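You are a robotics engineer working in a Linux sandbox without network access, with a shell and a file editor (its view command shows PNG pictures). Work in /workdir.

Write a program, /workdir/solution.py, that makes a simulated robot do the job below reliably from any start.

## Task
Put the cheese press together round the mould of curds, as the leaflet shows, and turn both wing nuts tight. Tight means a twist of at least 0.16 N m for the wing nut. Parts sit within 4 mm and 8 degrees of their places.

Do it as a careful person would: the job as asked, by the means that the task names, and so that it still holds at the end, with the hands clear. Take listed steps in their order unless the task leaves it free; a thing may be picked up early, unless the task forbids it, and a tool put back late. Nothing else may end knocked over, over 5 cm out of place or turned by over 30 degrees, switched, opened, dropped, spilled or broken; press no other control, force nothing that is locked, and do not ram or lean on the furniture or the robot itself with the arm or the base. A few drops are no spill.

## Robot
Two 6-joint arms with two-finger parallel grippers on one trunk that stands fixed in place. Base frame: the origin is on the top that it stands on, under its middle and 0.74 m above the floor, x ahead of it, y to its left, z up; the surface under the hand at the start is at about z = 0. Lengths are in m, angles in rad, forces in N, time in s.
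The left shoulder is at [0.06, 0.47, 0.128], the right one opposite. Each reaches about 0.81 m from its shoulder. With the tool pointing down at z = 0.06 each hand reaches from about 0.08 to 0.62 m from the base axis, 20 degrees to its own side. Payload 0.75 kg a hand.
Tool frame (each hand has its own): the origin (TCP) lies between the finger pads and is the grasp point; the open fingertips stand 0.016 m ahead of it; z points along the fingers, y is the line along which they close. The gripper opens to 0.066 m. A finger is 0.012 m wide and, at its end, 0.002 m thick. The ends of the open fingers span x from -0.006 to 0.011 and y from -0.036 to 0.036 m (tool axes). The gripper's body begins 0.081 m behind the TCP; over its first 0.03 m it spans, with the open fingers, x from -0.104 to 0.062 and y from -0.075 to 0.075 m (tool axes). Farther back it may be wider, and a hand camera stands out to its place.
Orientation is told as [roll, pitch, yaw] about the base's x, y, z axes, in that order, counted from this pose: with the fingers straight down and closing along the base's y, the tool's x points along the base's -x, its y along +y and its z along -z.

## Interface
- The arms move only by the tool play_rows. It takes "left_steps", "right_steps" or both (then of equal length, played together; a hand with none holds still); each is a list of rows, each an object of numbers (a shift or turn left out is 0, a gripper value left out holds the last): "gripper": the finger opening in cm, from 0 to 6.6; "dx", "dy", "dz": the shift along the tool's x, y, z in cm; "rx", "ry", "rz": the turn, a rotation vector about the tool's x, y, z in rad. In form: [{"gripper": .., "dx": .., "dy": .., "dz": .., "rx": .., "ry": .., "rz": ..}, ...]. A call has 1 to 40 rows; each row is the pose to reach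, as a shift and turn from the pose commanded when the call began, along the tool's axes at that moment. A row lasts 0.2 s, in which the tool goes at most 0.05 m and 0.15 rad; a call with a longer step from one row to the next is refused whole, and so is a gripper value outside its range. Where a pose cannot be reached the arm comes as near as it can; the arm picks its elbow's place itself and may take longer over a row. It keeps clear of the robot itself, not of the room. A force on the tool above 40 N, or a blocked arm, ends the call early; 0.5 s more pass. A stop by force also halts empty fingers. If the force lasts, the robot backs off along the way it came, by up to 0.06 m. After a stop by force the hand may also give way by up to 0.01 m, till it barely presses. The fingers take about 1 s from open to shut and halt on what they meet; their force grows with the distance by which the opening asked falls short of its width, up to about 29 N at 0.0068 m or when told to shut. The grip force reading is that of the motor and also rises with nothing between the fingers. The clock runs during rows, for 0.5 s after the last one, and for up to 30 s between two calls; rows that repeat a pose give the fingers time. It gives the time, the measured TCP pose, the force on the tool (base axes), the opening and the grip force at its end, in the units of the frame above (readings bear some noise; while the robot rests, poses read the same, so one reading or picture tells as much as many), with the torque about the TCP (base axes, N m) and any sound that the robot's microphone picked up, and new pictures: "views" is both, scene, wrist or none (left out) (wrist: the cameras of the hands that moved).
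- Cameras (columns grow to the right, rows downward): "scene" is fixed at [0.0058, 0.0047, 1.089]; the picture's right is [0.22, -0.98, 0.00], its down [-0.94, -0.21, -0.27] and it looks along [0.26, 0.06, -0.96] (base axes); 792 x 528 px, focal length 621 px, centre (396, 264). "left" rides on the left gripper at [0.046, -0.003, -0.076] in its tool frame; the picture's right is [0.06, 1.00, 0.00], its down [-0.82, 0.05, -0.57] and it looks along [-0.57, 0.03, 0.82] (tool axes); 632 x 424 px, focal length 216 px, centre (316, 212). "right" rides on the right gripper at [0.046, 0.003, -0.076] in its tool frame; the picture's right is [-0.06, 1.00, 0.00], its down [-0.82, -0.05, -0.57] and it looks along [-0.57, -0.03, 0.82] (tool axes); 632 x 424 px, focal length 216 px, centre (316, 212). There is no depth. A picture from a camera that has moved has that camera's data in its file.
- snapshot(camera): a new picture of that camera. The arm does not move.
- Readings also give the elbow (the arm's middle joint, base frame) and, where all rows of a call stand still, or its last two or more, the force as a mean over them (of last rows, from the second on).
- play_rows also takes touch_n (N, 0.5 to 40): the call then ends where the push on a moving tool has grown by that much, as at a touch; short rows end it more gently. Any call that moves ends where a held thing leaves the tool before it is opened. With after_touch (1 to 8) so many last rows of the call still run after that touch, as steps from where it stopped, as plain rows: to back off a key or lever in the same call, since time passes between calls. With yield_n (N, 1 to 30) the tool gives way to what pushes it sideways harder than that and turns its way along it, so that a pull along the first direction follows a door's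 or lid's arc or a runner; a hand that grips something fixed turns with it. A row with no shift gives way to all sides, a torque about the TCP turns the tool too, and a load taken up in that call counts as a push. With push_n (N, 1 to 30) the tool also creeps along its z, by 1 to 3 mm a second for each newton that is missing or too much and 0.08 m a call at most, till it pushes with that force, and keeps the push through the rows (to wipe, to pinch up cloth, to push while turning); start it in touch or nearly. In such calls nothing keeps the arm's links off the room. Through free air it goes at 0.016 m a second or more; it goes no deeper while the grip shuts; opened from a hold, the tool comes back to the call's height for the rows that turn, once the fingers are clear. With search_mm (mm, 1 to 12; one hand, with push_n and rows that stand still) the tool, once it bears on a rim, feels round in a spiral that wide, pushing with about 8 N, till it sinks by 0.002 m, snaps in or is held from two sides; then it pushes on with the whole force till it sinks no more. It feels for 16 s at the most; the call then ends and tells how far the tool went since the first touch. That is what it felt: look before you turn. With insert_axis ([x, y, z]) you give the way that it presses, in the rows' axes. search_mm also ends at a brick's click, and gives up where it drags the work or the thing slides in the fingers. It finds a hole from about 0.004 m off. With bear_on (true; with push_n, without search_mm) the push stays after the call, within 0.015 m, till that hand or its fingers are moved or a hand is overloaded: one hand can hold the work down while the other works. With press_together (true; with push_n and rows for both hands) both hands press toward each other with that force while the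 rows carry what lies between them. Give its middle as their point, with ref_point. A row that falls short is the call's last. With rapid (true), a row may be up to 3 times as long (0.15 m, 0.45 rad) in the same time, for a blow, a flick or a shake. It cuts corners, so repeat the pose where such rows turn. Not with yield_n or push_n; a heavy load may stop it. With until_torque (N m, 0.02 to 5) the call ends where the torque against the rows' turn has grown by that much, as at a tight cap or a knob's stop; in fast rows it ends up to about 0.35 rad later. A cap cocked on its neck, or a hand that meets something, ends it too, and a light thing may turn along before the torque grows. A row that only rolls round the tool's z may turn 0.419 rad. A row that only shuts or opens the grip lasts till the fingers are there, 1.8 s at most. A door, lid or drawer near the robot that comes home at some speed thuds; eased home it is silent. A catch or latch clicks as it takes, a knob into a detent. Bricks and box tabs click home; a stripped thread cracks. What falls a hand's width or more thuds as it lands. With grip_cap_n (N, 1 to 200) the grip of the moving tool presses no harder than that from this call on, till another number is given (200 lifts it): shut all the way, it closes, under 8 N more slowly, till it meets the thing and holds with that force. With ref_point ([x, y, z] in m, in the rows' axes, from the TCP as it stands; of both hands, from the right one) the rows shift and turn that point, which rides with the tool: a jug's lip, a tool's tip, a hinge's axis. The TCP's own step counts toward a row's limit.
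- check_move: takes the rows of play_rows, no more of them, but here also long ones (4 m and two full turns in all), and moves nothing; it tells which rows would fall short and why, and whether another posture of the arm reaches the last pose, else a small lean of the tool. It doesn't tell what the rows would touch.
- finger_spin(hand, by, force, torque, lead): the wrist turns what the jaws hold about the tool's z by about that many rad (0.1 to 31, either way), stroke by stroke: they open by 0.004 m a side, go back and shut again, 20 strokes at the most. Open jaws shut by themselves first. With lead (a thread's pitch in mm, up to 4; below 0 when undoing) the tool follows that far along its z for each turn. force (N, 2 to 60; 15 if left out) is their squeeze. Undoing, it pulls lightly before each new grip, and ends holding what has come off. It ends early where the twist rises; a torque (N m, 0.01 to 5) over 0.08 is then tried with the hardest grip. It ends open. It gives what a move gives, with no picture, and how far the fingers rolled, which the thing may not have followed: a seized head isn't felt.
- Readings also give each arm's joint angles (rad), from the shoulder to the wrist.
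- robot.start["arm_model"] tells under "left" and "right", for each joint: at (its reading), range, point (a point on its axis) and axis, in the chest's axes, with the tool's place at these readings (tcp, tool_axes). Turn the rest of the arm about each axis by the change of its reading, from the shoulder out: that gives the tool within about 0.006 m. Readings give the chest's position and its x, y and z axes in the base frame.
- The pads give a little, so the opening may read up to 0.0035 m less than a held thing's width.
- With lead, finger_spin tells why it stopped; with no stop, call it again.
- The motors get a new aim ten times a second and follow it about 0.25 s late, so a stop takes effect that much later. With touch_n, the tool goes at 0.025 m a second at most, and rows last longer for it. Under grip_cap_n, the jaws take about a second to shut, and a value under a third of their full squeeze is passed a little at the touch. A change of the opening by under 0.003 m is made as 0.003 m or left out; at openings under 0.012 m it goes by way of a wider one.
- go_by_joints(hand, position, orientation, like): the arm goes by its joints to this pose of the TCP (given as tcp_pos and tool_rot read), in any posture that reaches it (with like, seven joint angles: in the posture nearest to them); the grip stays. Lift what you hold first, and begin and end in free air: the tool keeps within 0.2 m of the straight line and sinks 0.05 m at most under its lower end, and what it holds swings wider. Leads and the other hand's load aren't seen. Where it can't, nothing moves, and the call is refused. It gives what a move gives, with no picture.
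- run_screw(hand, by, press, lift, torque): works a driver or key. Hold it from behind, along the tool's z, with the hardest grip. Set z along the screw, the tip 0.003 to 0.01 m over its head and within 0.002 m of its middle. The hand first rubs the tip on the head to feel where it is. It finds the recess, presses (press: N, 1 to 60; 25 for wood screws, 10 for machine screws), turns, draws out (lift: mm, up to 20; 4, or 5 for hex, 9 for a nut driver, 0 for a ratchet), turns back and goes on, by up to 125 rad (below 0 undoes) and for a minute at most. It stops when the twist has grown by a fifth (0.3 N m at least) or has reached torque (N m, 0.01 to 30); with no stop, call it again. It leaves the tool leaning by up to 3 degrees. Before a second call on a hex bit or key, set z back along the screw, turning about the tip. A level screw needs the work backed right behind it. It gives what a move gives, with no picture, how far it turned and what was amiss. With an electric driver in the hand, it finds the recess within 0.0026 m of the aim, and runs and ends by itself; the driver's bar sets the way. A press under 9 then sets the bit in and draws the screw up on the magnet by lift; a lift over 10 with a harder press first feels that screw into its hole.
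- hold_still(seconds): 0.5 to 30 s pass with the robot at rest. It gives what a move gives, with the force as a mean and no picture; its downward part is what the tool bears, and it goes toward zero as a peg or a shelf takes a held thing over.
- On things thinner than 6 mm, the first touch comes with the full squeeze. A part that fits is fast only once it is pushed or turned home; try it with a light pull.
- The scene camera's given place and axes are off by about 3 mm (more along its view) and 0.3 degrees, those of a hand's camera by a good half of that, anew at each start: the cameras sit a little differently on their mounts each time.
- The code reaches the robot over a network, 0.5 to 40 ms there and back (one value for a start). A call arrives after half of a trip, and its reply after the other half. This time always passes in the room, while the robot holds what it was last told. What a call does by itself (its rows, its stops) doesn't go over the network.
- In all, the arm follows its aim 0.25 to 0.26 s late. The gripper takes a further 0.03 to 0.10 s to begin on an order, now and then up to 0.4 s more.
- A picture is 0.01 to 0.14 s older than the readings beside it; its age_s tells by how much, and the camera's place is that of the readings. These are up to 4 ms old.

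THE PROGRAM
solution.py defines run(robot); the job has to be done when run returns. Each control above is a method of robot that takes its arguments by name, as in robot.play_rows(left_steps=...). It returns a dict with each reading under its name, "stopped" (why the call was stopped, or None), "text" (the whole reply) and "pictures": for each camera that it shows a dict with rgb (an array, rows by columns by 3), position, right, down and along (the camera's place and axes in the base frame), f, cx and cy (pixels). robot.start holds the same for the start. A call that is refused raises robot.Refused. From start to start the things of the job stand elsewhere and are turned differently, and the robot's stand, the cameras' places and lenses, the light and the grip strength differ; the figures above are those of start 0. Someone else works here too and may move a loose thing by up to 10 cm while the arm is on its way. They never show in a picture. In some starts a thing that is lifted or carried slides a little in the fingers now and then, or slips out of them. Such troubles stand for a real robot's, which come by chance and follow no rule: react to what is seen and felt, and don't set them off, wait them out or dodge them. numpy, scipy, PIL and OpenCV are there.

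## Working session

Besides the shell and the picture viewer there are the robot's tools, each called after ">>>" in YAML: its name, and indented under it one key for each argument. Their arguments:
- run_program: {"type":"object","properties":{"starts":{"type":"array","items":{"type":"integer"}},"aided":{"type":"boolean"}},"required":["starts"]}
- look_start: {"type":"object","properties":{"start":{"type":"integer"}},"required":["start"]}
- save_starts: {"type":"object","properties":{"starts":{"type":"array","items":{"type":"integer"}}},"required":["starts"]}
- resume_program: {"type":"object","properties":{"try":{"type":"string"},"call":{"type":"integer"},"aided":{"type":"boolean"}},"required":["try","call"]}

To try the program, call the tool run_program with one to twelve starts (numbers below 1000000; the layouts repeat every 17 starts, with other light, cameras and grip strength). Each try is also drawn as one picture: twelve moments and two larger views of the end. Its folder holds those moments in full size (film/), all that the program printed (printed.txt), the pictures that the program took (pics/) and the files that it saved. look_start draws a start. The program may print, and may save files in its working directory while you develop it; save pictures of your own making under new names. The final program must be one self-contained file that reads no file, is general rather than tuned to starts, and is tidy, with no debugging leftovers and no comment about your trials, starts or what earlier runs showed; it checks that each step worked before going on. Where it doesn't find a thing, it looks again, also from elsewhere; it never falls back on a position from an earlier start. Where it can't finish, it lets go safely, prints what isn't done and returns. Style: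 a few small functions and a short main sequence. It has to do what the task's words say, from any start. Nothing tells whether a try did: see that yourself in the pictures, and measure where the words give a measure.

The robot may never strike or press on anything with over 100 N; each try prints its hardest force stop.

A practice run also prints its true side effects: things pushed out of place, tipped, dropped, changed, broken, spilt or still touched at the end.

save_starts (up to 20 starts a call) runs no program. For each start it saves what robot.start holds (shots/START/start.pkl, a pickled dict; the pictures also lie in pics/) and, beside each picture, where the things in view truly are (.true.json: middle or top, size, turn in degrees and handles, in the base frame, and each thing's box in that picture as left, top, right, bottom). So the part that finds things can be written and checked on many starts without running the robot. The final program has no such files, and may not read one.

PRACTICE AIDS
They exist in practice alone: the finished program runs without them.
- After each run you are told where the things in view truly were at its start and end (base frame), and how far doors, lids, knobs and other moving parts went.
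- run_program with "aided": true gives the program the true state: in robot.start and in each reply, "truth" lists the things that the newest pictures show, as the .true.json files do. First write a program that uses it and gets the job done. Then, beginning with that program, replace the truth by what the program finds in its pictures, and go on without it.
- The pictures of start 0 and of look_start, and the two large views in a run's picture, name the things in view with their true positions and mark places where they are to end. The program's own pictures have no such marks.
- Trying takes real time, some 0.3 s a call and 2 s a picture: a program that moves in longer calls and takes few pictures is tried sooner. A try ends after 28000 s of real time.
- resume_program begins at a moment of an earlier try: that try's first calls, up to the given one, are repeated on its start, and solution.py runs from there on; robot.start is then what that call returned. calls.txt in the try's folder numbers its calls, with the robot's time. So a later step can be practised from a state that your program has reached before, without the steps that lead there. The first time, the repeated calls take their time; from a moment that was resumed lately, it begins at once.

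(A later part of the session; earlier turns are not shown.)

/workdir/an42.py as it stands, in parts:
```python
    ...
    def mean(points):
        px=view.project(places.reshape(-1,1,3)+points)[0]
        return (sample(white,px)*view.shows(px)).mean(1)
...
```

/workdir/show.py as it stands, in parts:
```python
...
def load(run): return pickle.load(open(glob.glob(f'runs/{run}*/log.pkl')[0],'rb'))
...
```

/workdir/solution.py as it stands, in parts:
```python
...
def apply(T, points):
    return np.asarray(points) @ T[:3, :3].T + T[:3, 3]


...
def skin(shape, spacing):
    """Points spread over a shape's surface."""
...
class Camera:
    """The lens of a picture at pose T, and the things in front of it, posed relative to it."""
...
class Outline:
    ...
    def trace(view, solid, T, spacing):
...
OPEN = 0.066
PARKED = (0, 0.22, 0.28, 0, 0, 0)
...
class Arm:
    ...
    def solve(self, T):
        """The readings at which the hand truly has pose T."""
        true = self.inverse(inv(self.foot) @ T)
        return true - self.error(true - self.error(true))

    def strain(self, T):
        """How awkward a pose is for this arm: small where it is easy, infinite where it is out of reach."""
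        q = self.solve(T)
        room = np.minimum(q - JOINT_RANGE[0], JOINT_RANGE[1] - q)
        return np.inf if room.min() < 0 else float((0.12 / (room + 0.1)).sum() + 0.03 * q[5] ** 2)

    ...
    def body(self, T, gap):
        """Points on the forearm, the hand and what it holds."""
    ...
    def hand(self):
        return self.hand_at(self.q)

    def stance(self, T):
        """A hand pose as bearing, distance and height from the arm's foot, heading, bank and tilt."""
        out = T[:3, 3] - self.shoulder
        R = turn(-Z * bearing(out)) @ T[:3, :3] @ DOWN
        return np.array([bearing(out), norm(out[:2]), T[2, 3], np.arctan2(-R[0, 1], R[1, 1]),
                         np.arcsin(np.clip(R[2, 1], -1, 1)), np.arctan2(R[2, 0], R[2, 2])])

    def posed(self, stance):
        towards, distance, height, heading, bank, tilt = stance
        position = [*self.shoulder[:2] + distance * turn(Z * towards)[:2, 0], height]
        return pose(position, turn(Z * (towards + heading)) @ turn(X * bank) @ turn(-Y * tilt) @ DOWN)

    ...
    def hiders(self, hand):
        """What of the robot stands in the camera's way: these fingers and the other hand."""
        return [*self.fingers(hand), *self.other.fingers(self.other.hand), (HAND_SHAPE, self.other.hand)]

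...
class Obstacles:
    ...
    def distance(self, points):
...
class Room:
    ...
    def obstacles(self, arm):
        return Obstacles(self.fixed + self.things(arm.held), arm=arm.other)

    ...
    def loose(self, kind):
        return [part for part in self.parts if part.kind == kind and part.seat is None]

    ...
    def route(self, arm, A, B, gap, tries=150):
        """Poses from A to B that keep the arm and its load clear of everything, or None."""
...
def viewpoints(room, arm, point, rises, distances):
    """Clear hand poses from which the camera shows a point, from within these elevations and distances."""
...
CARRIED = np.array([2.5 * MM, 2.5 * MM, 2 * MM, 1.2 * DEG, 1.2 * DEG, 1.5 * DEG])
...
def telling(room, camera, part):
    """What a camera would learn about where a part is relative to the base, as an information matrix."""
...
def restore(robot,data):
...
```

>>> run_program:
  starts: [13]
  aided: true

```text
start 13: the program crashed; ended at 1201 s after 525 calls; force stops 0; side effects: none; picture: runs/032_start13/film.png
truly, at the start (base frame, m): cheese press base middle [0.232, 0.035, 0.1], turned -92.0 degrees; drip tray middle [0.34, 0.264, 0.007], turned -81.0 degrees; draining dish middle [0.325, 0.507, 0.011], turned -119.0 degrees; curd mould middle [0.219, -0.18, 0.035], turned -62.0 degrees; wooden follower middle [0.405, -0.248, 0.015], turned -94.0 degrees; pusher block middle [-0.025, -0.196, 0.017], turned -179.0 degrees; pressure bar middle [0.116, 0.055, 0.01], turned -91.0 degrees; pressure gauge middle [0.305, 0.375, 0.036], turned -90.0 degrees; press spring middle [0.35, 0.065, 0.015], turned 24.0 degrees; brass collar middle [0.073, 0.232, 0.004], turned 52.0 degrees; press spring middle [0.176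, -0.297, 0.015], turned 87.0 degrees; brass collar middle [0.373, -0.383, 0.004], turned 128.0 degrees; wing nut middle [0.117, 0.324, 0.008], turned -165.0 degrees; wing nut middle [0.253, -0.334, 0.008], turned 48.0 degrees; dairy towel middle [0.58, -0.37, 0.008], turned -82.0 degrees; garden cabbage middle [0.57, -0.83, 0.068], turned -90.0 degrees
truly, at the end (base frame, m): cheese press base middle [0.232, 0.035, 0.1], turned -92.0 degrees; drip tray middle [0.232, 0.035, 0.037], turned -174.0 degrees; draining dish middle [0.233, 0.036, 0.044], turned 141.0 degrees; curd mould middle [0.234, 0.037, 0.073], turned -67.0 degrees; wooden follower middle [0.234, 0.037, 0.101], turned -35.0 degrees; pusher block middle [0.234, 0.038, 0.115], turned 133.0 degrees; pressure bar middle [0.116, 0.055, 0.01], turned -91.0 degrees; pressure gauge middle [0.305, 0.375, 0.036], turned -90.0 degrees; press spring middle [0.35, 0.065, 0.015], turned 24.0 degrees; brass collar middle [0.073, 0.232, 0.004], turned 52.0 degrees; press spring middle [0.176, -0.297, 0.015], turned 87.0 degrees; brass collar middle [0.373, -0.383, 0.004], turned 128.0 degrees; wing nut middle [0.117, 0.324, 0.008], turned -165.0 degrees; wing nut middle [0.253, -0.334, 0.008], turned 48.0 degrees; dairy towel middle [0.58, -0.37, 0.008], turned -82.0 degrees
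2.3 54.6 -0.2 -2.  -0.1] true [-0.  1. 52. 80. 53.]
   peck [0. 0.] left 0.2
   believed [-0.7 -0.3 32.8 -0.1 -0.5 -0.3] true [-1. -0. 33. 55. 53.]
== dish call 195 cpu 56
[19] near mould [ 217. -179.] lean 0 score 0.50 off 2
## mould right cost 2.4 pick [18. -0. 12.] put [11.  0. 12.] 
   believed [ -0.3  -1.4  62.9  -0.6   0.8 -89.8] true [  0.  -1.  61. 133.  25.]
   peck [0. 0.] left 1.0
   believed [-1.3  1.5 38.9  0.1 -0.2 90. ] true [ -1.   1.  38. 108.  25.]
== mould call 262 cpu 72
## follower right cost 2.6 pick [-34.   0.  12.] put [-14.   0.  12.] 
   believed [ -2.    1.  119.5   0.1  -0.1 -29.5] true [ -2.1   1.9 120.  150.   57. ]
   peck [0. 0.] left -0.8
   believed [ -2.7   1.7  84.7   3.1  -0.3 -29.7] true [ -1.1   2.   86.  116.   56. ]
== follower call 322 cpu 86
## block right cost 2.7 pick [ 0.  0. 12.] put [-14.   0.  12.] 
   believed [ -1.8  -0.8 129.    1.6   2.2  45.1] true [ -2.1   1.9 128.  165.   43. ]
   peck [0. 0.] left -0.9
   believed [-1.1  4.  96.7  0.5  1.  45. ] true [ -3.1   1.9  98.  132.   45. ]
Setback: the block does not sit in its place
   call 379 log 40
Setback: no block can be found
   call 457 log 40
Setback: no block can be found
   call 525 log 40
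Traceback (most recent call last):
  File "solution.py", line 1750, in persist
    return action(room, *arguments)
  File "solution.py", line 1700, in fit_parts
    part, step, starts, ends = choose(room, steps)
                               ~~~~~~^^^^^^^^^^^^^
  File "solution.py", line 1682, in choose
    parts = find(room, steps[0].kind)
  File "solution.py", line 1077, in find
    raise Setback("no %s can be found" % kind)
<run_path>.Setback: no block can be found

During handling of the above exception, another exception occurred:

Traceback (most recent call last):
  File "solution.py", line 1849, in run
    for steps in STEPS: persist(room,fit_parts,steps)
                        ~~~~~~~^^^^^^^^^^^^^^^^^^^^^^
  File "solution.py", line 1753, in persist
    note_setback(room)
    ~~~~~~~~~~~~^^^^^^
  File "solution.py", line 1843, in note_setback
    if LAST['setbacks']>LAST.get('limit',3): raise SystemError('too many setbacks')
                                             ^^^^^^^^^^^^^^^^^^^^^^^^^^^^^^^^^^^^^^
SystemError: too many setbacks
```

```bash
cd /workdir && sed -n 1,200p runs/032_start13/all.txt | cut -c1-200 | grep -v "scene \|base in view" | head -170
```

```text
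== surveyed call 52 cpu 21
[0] near tray [339. 264.] lean 0 score 0.43 off 2
## tray left cost 1.9 pick [44.  5. -0.] put [-16.   4.   0.] 
[1] pick tray: moved [ 0.14 -0.31  0.02 -0.01 -0.14  1.02] sup 0.94/0.89 n 377
[2] pick tray: moved [ 0.06  0.04  0.09 -0.06 -0.17  1.16] sup 0.93/0.88 n 368
   settle 0 [-0.23 -0.46 -0.92]
   sink [  0.5    0.04 -15.3 ] pressed 1.8 [ 2.  -0.9  3.4]
   sink [  0.96  -0.09 -11.99] pressed 1.8 [ 2.  -0.6  3.4]
   sink [-0.11  0.03 -8.42] pressed 1.8 [ 0.9 -0.5  3.2]
   sink [ 0.28  0.43 -5.14] pressed 1.8 [ 1.4 -0.6  4.2]
   sink [-0.28 -0.42 -1.81] pressed 1.8 [ 0.8 -0.8  3.3]
   sink [ 0.2  -0.11  0.28] pressed 1.8 [1.2 0.  2.9]
   settle 0 [ 0.2  -0.11  0.28]
at grasp [ 0.2  -0.11  0.28 -0.19  0.   -0.16]
gap 0.0019 0.003
gap 0.0017 0.003
[3] in hand tray: moved [ 0.36 -0.15 -1.05  0.31  0.19  0.52] sup 0.93/0.84 n 298
[4] in hand tray: moved [-0.2  -0.35 -1.08 -0.13 -0.03  0.37] sup 0.87/0.78 n 299
   settle 2 [ 0.26 -1.05  1.74]
   lookout 30 now 3.5 [1.33 1.35 1.35 1.44]
   lookout 30 now 1.3 [0.55 0.59 0.59 0.6 ]
[5] 2 views bas 0.91/0.87/778 tra 0.72/0.67/569 moved [-1.41 -0.37 -0.31 -0.11  0.83  2.01]
   believed [-0.6 -1.7 44.9  0.2  1.  -0.3] true [  0.1  -2.   43.   58.  -82. ]
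   settle 1 [-0.03  0.07  0.5 ]
   sink [ 0.97 -0.82 -7.37] pressed 0.9 [ 0.8 -1.6  3.4]
   sink [ 0.61  0.23 -6.39] pressed 0.9 [-1.1  4.9 -0.4]
   sink [-0.15 -0.54 -4.8 ] pressed 0.9 [ 0.1 -1.1  2. ]
   sink [-0.26 -0.83 -3.1 ] pressed 0.9 [-1.6  9.4 -0.3]
   sink [ 0.44 -0.33 -0.61] pressed 0.9 [-0.1 -3.7  2.4]
   sink [ 0.34 -0.63  0.76] pressed 0.9 [-0.3  2.8  1.9]
   sink [ 0.33  0.58 -7.16] pressed 1.8 [ 0.2 -2.4  7.1]
   sink [ 0.38  0.78 -7.28] pressed 3.6 [-1.1  5.   8.1]
   sink [ 0.38  0.96 -7.31] pressed 5.4 [-2.2  4.2 10.3]
   peck [0. 0.] left 1.3
   lookout 30 now 1.9 [1.29 1.3  1.37 1.42]
   lookout 30 now 1.3 [0.45 0.48 0.5  0.53]
[6] 2 views bas 0.92/0.90/1017 tra 0.71/0.63/605 moved [-0.21 -0.88  0.88 -0.08  0.2   0.28]
   believed [ 0.9 -0.2 30.9 -0.1  0.2 -0.3] true [  1.   0.  30.  43. -82.]
== tray call 98 cpu 37
[7] near dish [323. 507.] lean 0 score 0.79 off 2
## dish left cost 2.1 pick [45.  0. -0.] put [-33.   0.   0.] 
[8] pick dish: moved [ 3.27  1.98  1.51  0.    0.15 -1.03] sup 0.10/0.09 n 365
SETBACK call 106
[9] near dish [372. 573.] lean 0 score 0.53 off 1
[10] near dish [372. 573.] lean 1 score 0.50 off 2
[11] near dish [372. 573.] lean 0 score 0.71 off 2
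## dish left cost 2.1 pick [-11.   0.  -0.] put [-15.   0.   0.] 
[12] pick dish: moved [-0.44 -0.27  0.05 -0.26 -0.4   0.37] sup 0.93/0.87 n 366
[13] pick dish: moved [ 0.18  0.31 -0.25  0.01 -0.57  0.42] sup 0.83/0.76 n 354
   settle 2 [0.96 0.03 0.57]
   sink [  1.13   1.27 -13.63] pressed 1.8 [-0.1 -0.1  2.8]
   sink [-0.01  0.39 -9.78] pressed 1.8 [-4.  -1.2  2.5]
   sink [ 0.04 -0.03 -7.11] pressed 1.8 [-0.2 -0.8  2.7]
   sink [ 0.45 -0.21 -3.87] pressed 1.8 [0.6 0.3 2.4]
   sink [-0.07 -0.46 -1.14] pressed 1.8 [0.5 2.  3.3]
   sink [0.38 0.21 0.96] pressed 1.8 [1.8 1.8 2.3]
   settle 0 [0.38 0.21 0.96]
at grasp [ 0.38  0.21  0.96 -0.    0.16 -0.11]
gap 0.0031 0.0035
gap 0.0031 0.0035
[14] in hand dish: moved [-1.63 -1.1   0.06 -0.23 -1.32 -0.83] sup 0.83/0.74 n 248
[15] in hand dish: moved [-0.99  0.58 -3.91  0.73  1.08  0.48] sup 0.70/0.63 n 248
   settle 2 [-0.4  -1.05  0.26]
   lookout 30 now 3.5 [1.3  1.3  1.48 1.49]
   lookout 30 now 1.3 [0.68 0.74 0.74 0.74]
[16] 2 views bas 0.86/0.81/726 tra 0.87/0.80/271 dis 0.92/0.91/515 moved [ 1.92 -1.2   2.87 -0.48 -1.97  0.84]
   believed [ 0.1  2.3 54.6 -0.2 -2.  -0.1] true [-0.  1. 52. 80. 53.]
   settle 9 [-0.07  0.14 -0.25]
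   sink [-0.09  0.14 -9.26] pressed 0.9 [-0.3 -1.3  2.5]
   sink [-0.05  0.13 -8.3 ] pressed 0.9 [ 1.4 -1.2  1.9]
   sink [ 0.36 -0.43 -6.1 ] pressed 0.9 [ 0.6 -1.3  2.9]
   sink [-0.45  0.71 -5.25] pressed 0.9 [-3.   3.8  1.4]
   sink [-0.13  0.45 -2.92] pressed 0.9 [-1.7  3.2  1.3]
   sink [-0.22  0.5  -2.95] pressed 0.9 [ 2.3 -4.5  0.9]
   sink [-0.47  0.4  -2.3 ] pressed 1.8 [ 2.5 -4.8  1.8]
   sink [-0.08 -1.3   0.71] pressed 0.9 [-1.   0.1  2. ]
   sink [-0.58 -1.7  -6.68] pressed 1.8 [-1.9  3.8  4.6]
   sink [-0.8  -0.38 -6.24] pressed 1.8 [ 3.7 -5.7 11.6]
   sink [-0.84 -0.01 -6.16] pressed 3.6 [ 3.3 -5.3 11.8]
   peck [0. 0.] left 0.2
   lookout 30 now 1.2 [1.32 1.47 1.49 1.5 ]
   lookout 30 now 1.2 [0.59 0.64 0.7  0.75]
[17] 2 views bas 0.91/0.89/834 tra 0.80/0.76/278 dis 0.86/0.78/439 moved [-0.23  0.72 -0.16 -0.14 -0.47  0.02]
   believed [-0.7 -0.3 32.8 -0.1 -0.5 -0.3] true [-1. -0. 33. 55. 53.]
== dish call 195 cpu 56
[18] near mould [ 217. -180.] lean 1 score 0.60 off 2
[19] near mould [ 217. -179.] lean 0 score 0.50 off 2
## mould right cost 2.4 pick [18. -0. 12.] put [11.  0. 12.] 
[20] pick mould: moved [ 0.38 -0.48  0.75  0.31  0.01 -0.47] sup 0.81/0.75 n 388
[21] pick mould: moved [-0.27 -0.   -0.38  0.29  0.04 -0.58] sup 0.83/0.76 n 375
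   settle 1 [ 0.67  0.74 -0.36]
   sink [  0.21   0.29 -15.4 ] pressed 1.8 [-0.8  1.3  4.4]
   sink [ -0.5    0.17 -12.46] pressed 1.8 [-0.5  1.8  3.2]
   sink [ 0.18  0.47 -8.98] pressed 1.8 [0.3 0.3 4.2]
   sink [ 0.64  0.39 -5.31] pressed 1.8 [0.9 1.3 4.7]
   sink [-0.61  0.61 -2.14] pressed 1.8 [1.5 1.5 4.3]
   sink [-0.53  1.11  0.51] pressed 1.8 [1.  0.9 4.6]
   settle 4 [-0.48  0.17 -0.25]
at grasp [-0.48  0.17 -0.25 -0.03  0.11 -0.05]
gap 0.0034 0.003
gap 0.0034 0.003
[22] in hand mould: moved [-1.68  0.08 -0.41  0.97  1.04 -1.4 ] sup 0.75/0.69 n 315
[23] in hand mould: moved [-3.56  0.13 -5.06  1.95  2.54  3.04] sup 0.72/0.67 n 321
   settle 4 [0.56 0.99 1.07]
   lookout 30 now 3.5 [1.29 1.33 1.38 1.38]
   lookout 30 now 1.2 [0.45 0.47 0.49 0.49]
[24] 2 views bas 0.90/0.88/858 tra 0.68/0.60/288 dis 0.80/0.74/193 mou 0.88/0.80/520 moved [-0.58  0.61 -0.07 -0.19  0.73  1.35]
   believed [ -0.3  -1.4  62.9  -0.6   0.8 -89.8] true [  0.  -1.  61. 133.  25.]
   settle 7 [ 0.01 -0.19 -0.41]
   sink [ 0.65 -0.15 -5.19] pressed 0.9 [0.8 1.2 0. ]
   sink [-0.2   0.95 -1.36] pressed 0.9 [ 3.2 14.9 -2.7]
   sink [ 0.43 -0.17  0.42] pressed 0.9 [ 3.8 16.9 -3.4]
   sink [  0.24   1.5  -11.94] pressed 1.8 [ 3.3 16.1 -3.5]
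   sink [-0.16  0.97 -7.57] pressed 1.8 [-0.4  0.2  0.1]
   sink [-0.95 -0.14 -7.58] pressed 1.8 [ 3.5 14.2 -2.4]
   sink [-1.19 -1.65 -6.98] pressed 3.6 [0.7 6.5 9. ]
   peck [0. 0.] left 1.0
   lookout 30 now 1.9 [1.22 1.29 1.29 1.37]
   lookout 30 now 1.2 [0.4  0.43 0.44 0.44]
[25] 2 views bas 0.89/0.84/815 tra 0.90/0.82/459 dis 0.79/0.72/187 mou 0.78/0.75/383 moved [ 1.51  1.29  0.92  0.12 -0.18  1.61]
   believed [-1.3  1.5 38.9  0.1 -0.2 90. ] true [ -1.   1.  38. 108.  25.]
== mould call 262 cpu 72
[26] near follower [ 403. -248.] lean 0 score 0.67 off 2
## follower right cost 2.6 pick [-34.   0.  12.] put [-14.   0.  12.] 
[27] pick follower: moved [-0.49 -0.33 -0.51 -0.66 -0.86  2.04] sup 0.87/0.80 n 384
[28] pick follower: moved [-0.22 -0.17 -0.73 -0.67 -0.61  0.13] sup 0.90/0.88 n 369
   settle 3 [ 1.02 -0.52  0.08]
   sink [  1.49   0.47 -14.91] pressed 1.8 [1.3 2.1 2.4]
   sink [  0.83   1.28 -11.07] pressed 1.8 [-7.  -5.9  0.5]
   sink [ 0.28  0.65 -7.22] pressed 1.8 [-3.3 -2.   2.3]
   sink [-0.67 -0.03 -4.24] pressed 1.8 [1.6 1.  3.6]
   sink [-0.41  0.12 -0.99] pressed 1.8 [1.8 0.3 5.1]
   sink [-0.45  0.02 -0.81] pressed 1.8 [0.5 0.5 9.8]
   sink [-0.72 -0.23 -0.83] pressed 3.6 [0.7 1.8 9.6]
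   sink [-1.16 -0.58 -0.86] pressed 5.4 [ 1.7  0.8 13.7]
   settle 1 [ 0.01 -0.05 -0.4 ]
at grasp [ 0.01 -0.05 -1.26 -0.05 -0.02  0.2 ]
gap 0.0247 0.026000000000000002
gap 0.0247 0.026000000000000002
[29] in hand follower: moved [ 0.52 -0.07  0.92 -0.71 -0.49 -0.27] sup 0.84/0.79 n 306
[30] in hand follower: moved [ 0.38  0.43  0.65  0.36 -1.02 -2.08] sup 0.86/0.75 n 310
   settle 2 [ 0.62  0.57 -1.86]
   lookout 30 now 3.5 [1.62 1.72 1.73 1.78]
   lookout 30 now 1.6 [0.53 0.57 0.6  0.62]
[31] 2 views bas 0.85/0.82/709 tra 1.00/1.00/110 dis 0.75/0.65/168 mou 0.71/0.58/212 fol 0.80/0.68/315 moved [ 0.19  1.25  0.64  0.14 -0.2  -0.34]
   believed [ -2.    1.  119.5   0.1  -0.1 -29.5] true [ -2.1   1.9 120.  150.   57. ]
   settle 4 [ 0.58 -0.25  0.49]
   sink [  0.36  -1.35 -10.14] pressed 0.9 [ 3.9 13.8  0.9]
   sink [ 0.74 -0.29 -7.35] pressed 1.8 [3.2 9.4 1.7]
   sink [-0.77  1.02 -4.75] pressed 0.9 [ 0.2 -1.8  2.1]
   sink [-0.32  1.64 -2.64] pressed 0.9 [-3.5 -7.8 -0.2]
```

View /workdir/runs/032_start13/film.png

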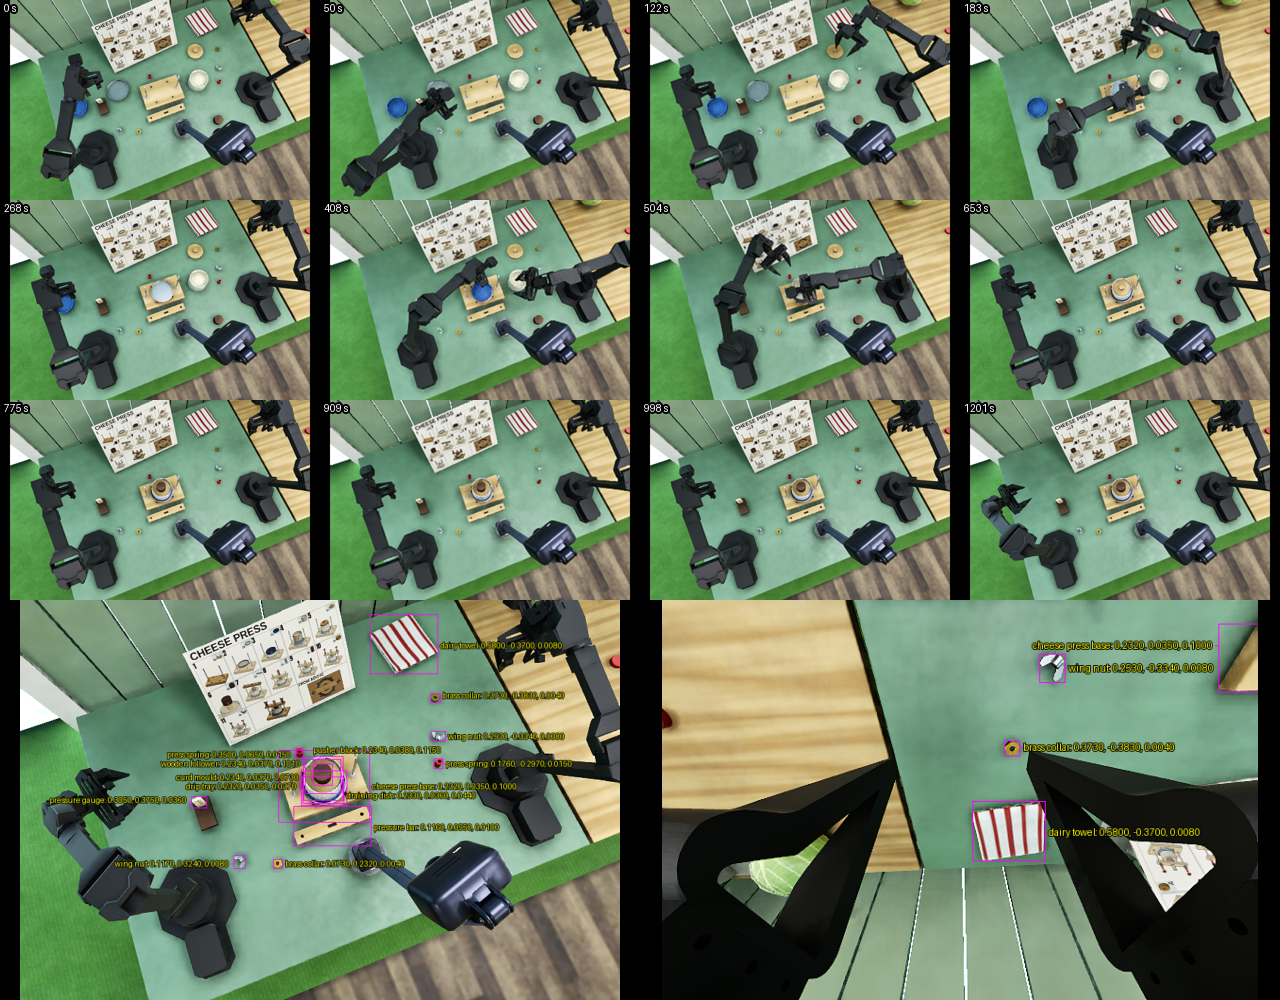

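```bash
cd /workdir && grep -v "scene \|base in view\|lookout" runs/032_start13/all.txt | sed -n '/^\[31\]/,/SETBACK call 379/p' | cut -c1-220; python show.py 032 3 24z110 31z110 32z110 38z90 39z90 2>&1 | tail -3
```

```text
[31] 2 views bas 0.85/0.82/709 tra 1.00/1.00/110 dis 0.75/0.65/168 mou 0.71/0.58/212 fol 0.80/0.68/315 moved [ 0.19  1.25  0.64  0.14 -0.2  -0.34]
   believed [ -2.    1.  119.5   0.1  -0.1 -29.5] true [ -2.1   1.9 120.  150.   57. ]
   settle 4 [ 0.58 -0.25  0.49]
   sink [  0.36  -1.35 -10.14] pressed 0.9 [ 3.9 13.8  0.9]
   sink [ 0.74 -0.29 -7.35] pressed 1.8 [3.2 9.4 1.7]
   sink [-0.77  1.02 -4.75] pressed 0.9 [ 0.2 -1.8  2.1]
   sink [-0.32  1.64 -2.64] pressed 0.9 [-3.5 -7.8 -0.2]
   sink [-0.1  -0.75 -1.92] pressed 0.9 [ 3.5 10.9 -0.3]
   sink [ 0.21 -0.61 -1.11] pressed 0.9 [ 5.5 14.9  0.9]
   sink [ 0.1  -0.33  0.34] pressed 0.9 [2.1 5.7 1. ]
   sink [  0.18  -1.04 -21.52] pressed 1.8 [ 3.8 11.5  0.7]
   sink [  0.03  -0.54 -19.16] pressed 3.6 [ 5.7 14.8  0.3]
   sink [  0.19   0.38 -14.46] pressed 1.8 [ 2.9 10.6  1.9]
   sink [ 0.28  0.45 -9.62] pressed 1.8 [1.1 1.2 3.8]
   sink [ 0.13  0.51 -7.42] pressed 1.8 [2.  8.8 1.3]
   sink [ 0.3  -0.25 -5.3 ] pressed 1.8 [2.7 7.4 9.1]
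   sink [ 0.21 -0.44 -5.37] pressed 1.8 [ 0.9  7.4 11.2]
   sink [-0.7  -1.52 -5.55] pressed 3.6 [ -5.5 -12.3   2.7]
   sink [-0.96 -2.35 -5.17] pressed 5.4 [ 0.9  6.6 12.1]
   peck [0. 0.] left -0.8
[32] 2 views bas 0.82/0.78/708 tra 1.00/1.00/98 dis 0.73/0.65/170 mou 0.90/0.86/376 fol 0.86/0.64/50 moved [ 1.77  2.63 -1.29  3.03 -0.51  2.21]
   believed [ -2.7   1.7  84.7   3.1  -0.3 -29.7] true [ -1.1   2.   86.  116.   56. ]
== follower call 322 cpu 86
[33] near block [ -28. -195.] lean 0 score 0.60 off 3
## block right cost 2.7 pick [ 0.  0. 12.] put [-14.   0.  12.] 
[34] pick block: moved [ 0.84 -0.32 -0.12  0.38 -0.22 -1.47] sup 0.89/0.86 n 201
[35] pick block: moved [ 0.08 -0.02  0.44  0.44 -0.14 -0.82] sup 0.86/0.82 n 218
   settle 1 [-0.11  0.92  1.27]
   sink [ -0.14   0.5  -13.42] pressed 1.8 [-1.2 -0.2  4. ]
   sink [  0.09   0.54 -10.24] pressed 1.8 [1.1 2.1 3.7]
   sink [-0.17  0.82 -7.72] pressed 1.8 [-1.3  0.9  3.7]
   sink [ 0.18 -0.23 -4.76] pressed 1.8 [-1.2  1.6  3.4]
   sink [ 0.22 -0.11 -2.43] pressed 1.8 [-0.2  2.1  3.9]
   sink [0.06 0.56 0.72] pressed 1.8 [-1.8  0.7  3.5]
   settle 0 [0.06 0.56 0.72]
at grasp [ 0.06  0.56  0.72 -0.04 -0.01  0.03]
gap 0.0468 0.048
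gap 0.0468 0.048
[36] in hand block: moved [-0.19  2.58  0.71  1.3  -2.88 -5.66] sup 0.67/0.60 n 221
[37] in hand block: moved [-0.58  0.06  0.08  1.8   1.61 -1.12] sup 0.63/0.52 n 231
   settle 3 [ 0.01 -0.64 -2.69]
[38] 2 views bas 0.90/0.85/658 tra 1.00/1.00/94 dis 0.62/0.52/164 mou 0.85/0.77/320 fol 0.00/0.00/0 blo 0.64/0.54/104 moved [-2.51 -1.46  1.35  1.21  2.35  0.37]
   believed [ -1.8  -0.8 129.    1.6   2.2  45.1] true [ -2.1   1.9 128.  165.   43. ]
   settle 2 [ 0.3  -0.46  0.4 ]
   sink [ 0.37  0.43 -8.04] pressed 0.9 [ 4.2 11.5  1.8]
   sink [ 0.44  0.58 -5.79] pressed 0.9 [3.1 7.4 1.9]
   sink [ 0.45  0.61 -4.83] pressed 0.9 [4.  7.8 3.5]
   sink [ 0.38  0.17 -4.55] pressed 0.9 [2.2 3.  1.9]
   sink [ 0.28  0.42 -3.42] pressed 1.8 [2.6 6.6 4.2]
   sink [ 0.02 -0.51 -2.26] pressed 0.9 [1.1 2.5 6.6]
   sink [-0.46 -0.18 -1.95] pressed 0.9 [ 0.8 -0.6  4.9]
   sink [0.44 0.8  2.  ] pressed 1.8 [0.1 1.9 3.4]
   sink [ -0.75  -0.38 -12.16] pressed 1.8 [ 5.4 15.5  0.7]
   sink [-0.49 -0.14 -9.62] pressed 1.8 [3.4 8.1 2.7]
   sink [-0.53 -0.36 -7.49] pressed 1.8 [0.2 2.1 4. ]
   sink [-0.36 -0.03 -6.07] pressed 1.8 [2.6 7.6 4. ]
   sink [-0.45 -0.49 -4.87] pressed 1.8 [ 2.7  6.7 10.9]
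   sink [-0.3  -0.77 -4.86] pressed 1.8 [ 1.7  4.4 11.1]
   sink [-0.33 -1.01 -4.88] pressed 3.6 [-0.9 -2.5  6. ]
   sink [-0.42 -1.34 -5.06] pressed 5.4 [ -3.7 -11.1   4.3]
   peck [0. 0.] left -0.9
[39] 2 views bas 0.76/0.68/714 tra 1.00/1.00/120 dis 0.67/0.58/196 mou 0.89/0.85/416 fol 0.00/0.00/0 blo 0.83/0.72/90 moved [ 4.04  0.99 -1.27  0.56  0.97  1.96]
   believed [-1.1  4.  96.7  0.5  1.  45. ] true [ -3.1   1.9  98.  132.   45. ]
SETBACK call 379
```

View /workdir/v/s.png

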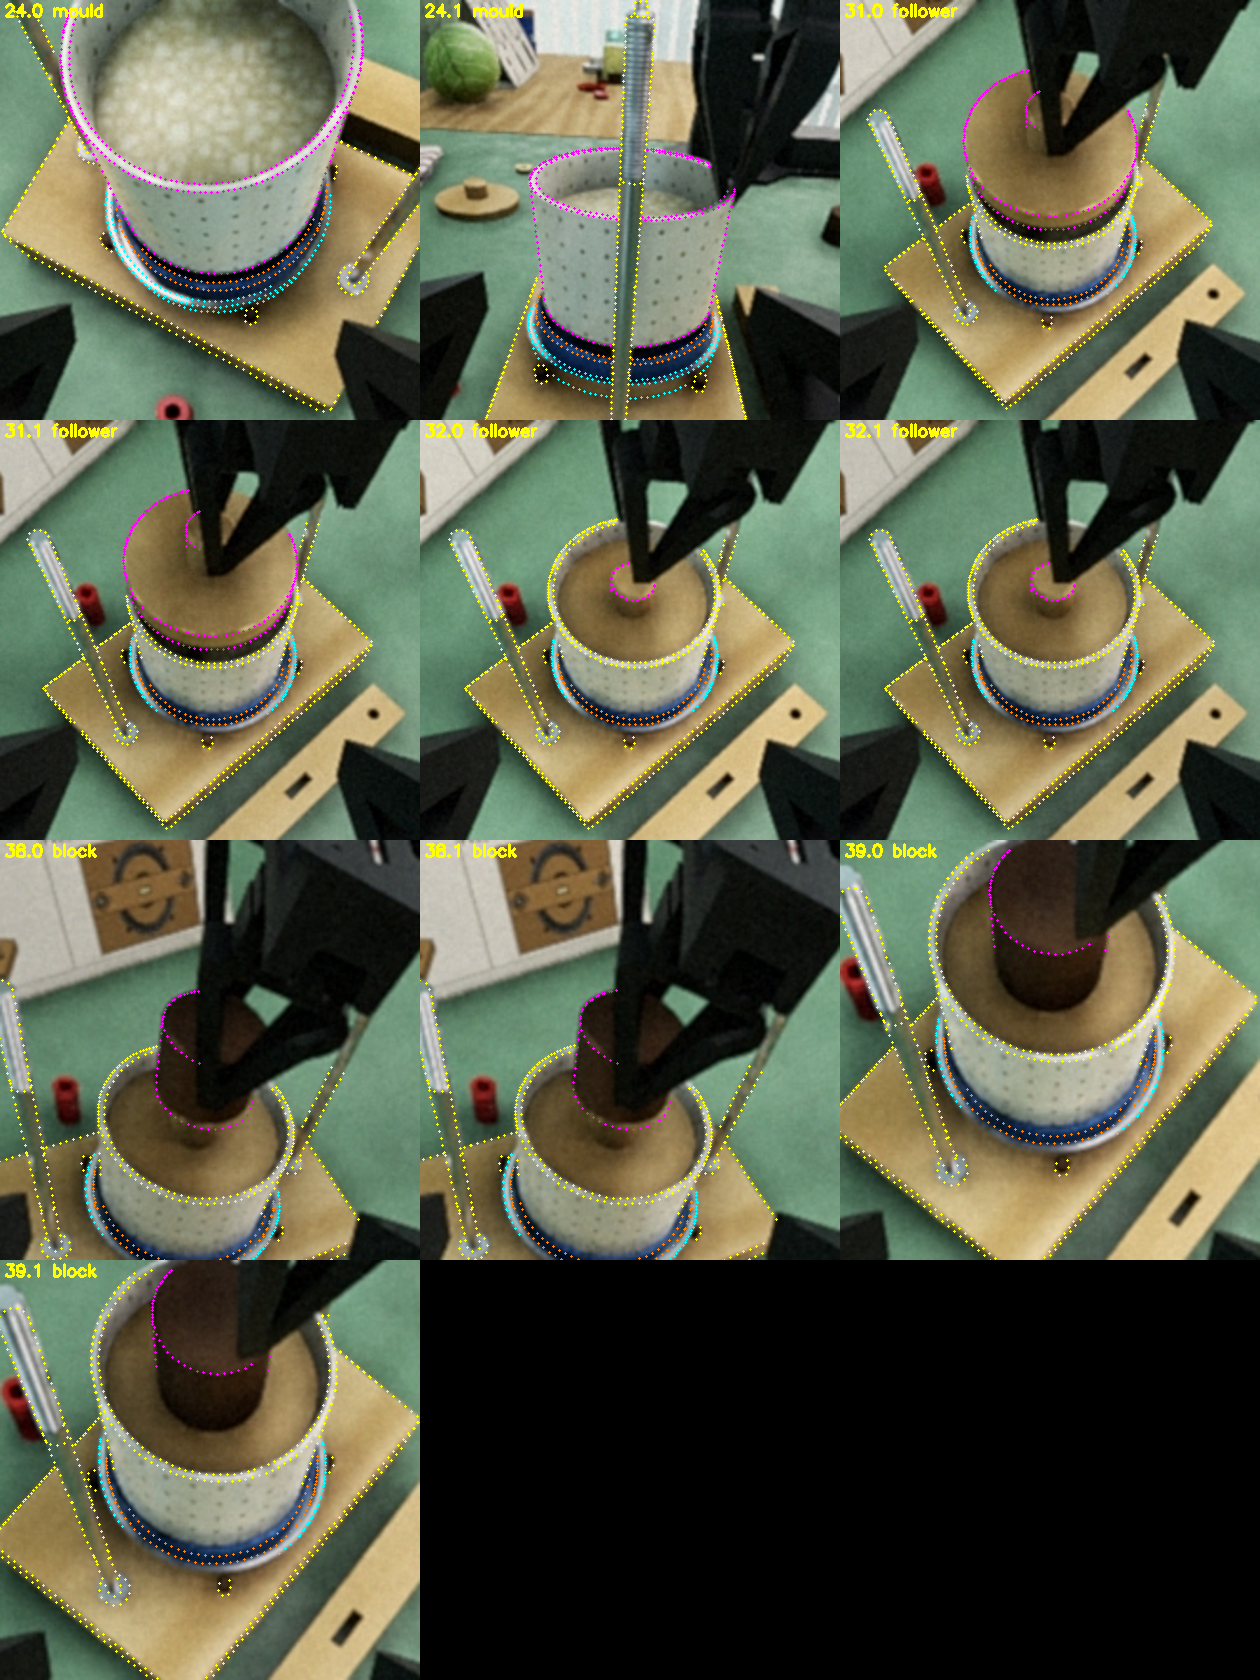

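```bash
cd /workdir && grep "lookout" runs/032_start13/all.txt | tail -8; cat > an47.py <<'E'
from solution import *
import solution, sys
from show import load, view_of
data=pickle.load(open('runs/032_start13/state_322.pkl','rb'))
room=restore(None,data); L=load('032'); e=L[38]; ve=e['views'][0]
left,right=room.arms
left.q=left.solve(ve['camera']@inv(left.mount)); right.q=right.solve(ve['camera']@ve['front'][-1][1]); right.gap=.047; left.gap=OPEN
block=room.loose('block')[0]; block.T=e['fits'][-1][2]; right.held=block; right.grasp=inv(right.hand)@block.T
print('left',left.stance(left.hand),'clear',room.obstacles(left).distance(left.body(left.hand,OPEN)), 'strain', left.strain(left.hand), left.q)
part=block; arm=left
known=np.diag(CARRIED[:3]**-2)+telling(room,Camera(arm.lens,arm.hand@arm.mount,arm.hiders(arm.hand)),part)
point, near = apply(part.T, part.skin.mean(0)) - 0.02 * Z, 0.11 + 0.4 * part.size
def doubt(T): return np.trace(inv(known + telling(room, Camera(arm.lens, T @ arm.mount, arm.hiders(T)), part))[:2, :2])
P=sorted(((doubt(T),T) for T in itertools.islice(viewpoints(room, arm, point, (0.1, 1.0), (near, near + 0.18)), 30)),key=lambda o:o[0])
for d,T in P[:16]:
    t0=time.time(); r=room.route(arm,arm.hand,T,OPEN,40)
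    print('%.2f'%(d**.5*1e3),arm.stance(T),bool(r),bool(room.route(arm,arm.hand,arm.posed(PARKED),OPEN,40)),bool(room.route(arm,arm.posed(PARKED),T,OPEN,40)),'%.1fs'%(time.time()-t0))
E
python an47.py
```

```text
   lookout 30 now 3.5 [1.62 1.72 1.73 1.78]
   lookout 30 now 1.6 [0.53 0.57 0.6  0.62]
   lookout 30 now 1.9 [1.63 1.65 1.81 1.83]
   lookout 30 now 1.6 [1.04 1.04 1.11 1.12]
   lookout 30 now 3.5 [1.85 1.86 1.91 1.93]
   lookout 30 now 1.7 [0.79 0.89 0.9  0.93]
   lookout 30 now 1.8 [1.47 1.56 1.58 1.72]
   lookout 30 now 1.5 [0.8  0.85 0.85 0.86]
left [-1.43  0.34  0.23 -2.26  0.11 -0.98] clear 0.032244487020536075 strain 0.6119188370926121 [-1.9  -0.3   2.17  0.98  1.18  1.32]
0.80 [-0.93  0.39  0.18  2.09  0.18 -0.94] False True True 0.6s
0.83 [-0.94  0.4   0.13  2.02 -0.09 -1.25] False True True 0.5s
0.88 [-0.94  0.36  0.18  2.29  0.15 -0.98] False True True 0.5s
0.90 [-0.92  0.41  0.19  1.76 -0.33 -1.18] False True True 0.5s
0.91 [-0.91  0.4   0.17  1.87 -0.24 -1.31] False True True 0.6s
0.92 [-0.79  0.37  0.19  1.79 -0.26 -1.03] False True True 0.7s
0.93 [-1.03  0.35  0.19  2.62  0.19 -1.02] False True True 0.7s
1.03 [-0.81  0.41  0.22  1.61 -0.21 -1.24] False True True 0.5s
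1.06 [-1.1   0.33  0.19  2.84  0.09 -0.91] False True True 0.6s
1.06 [-0.9   0.31  0.17  2.28 -0.3  -1.18] False True True 0.9s
1.07 [-0.8   0.31  0.2   2.06 -0.25 -1.08] False True True 0.6s
1.08 [-0.89  0.31  0.22  2.18 -0.3  -0.9 ] False True True 0.6s
1.19 [-0.98  0.29  0.25  2.51 -0.17 -0.81] False True True 0.7s
1.30 [-1.05  0.3   0.23  2.66 -0.19 -1.01] False True True 0.6s
1.46 [-1.58  0.34  0.13 -2.07  0.01 -1.3 ] True True True 0.5s
1.48 [-1.46  0.31  0.13 -2.41  0.15 -1.45] True True False 0.7s
```

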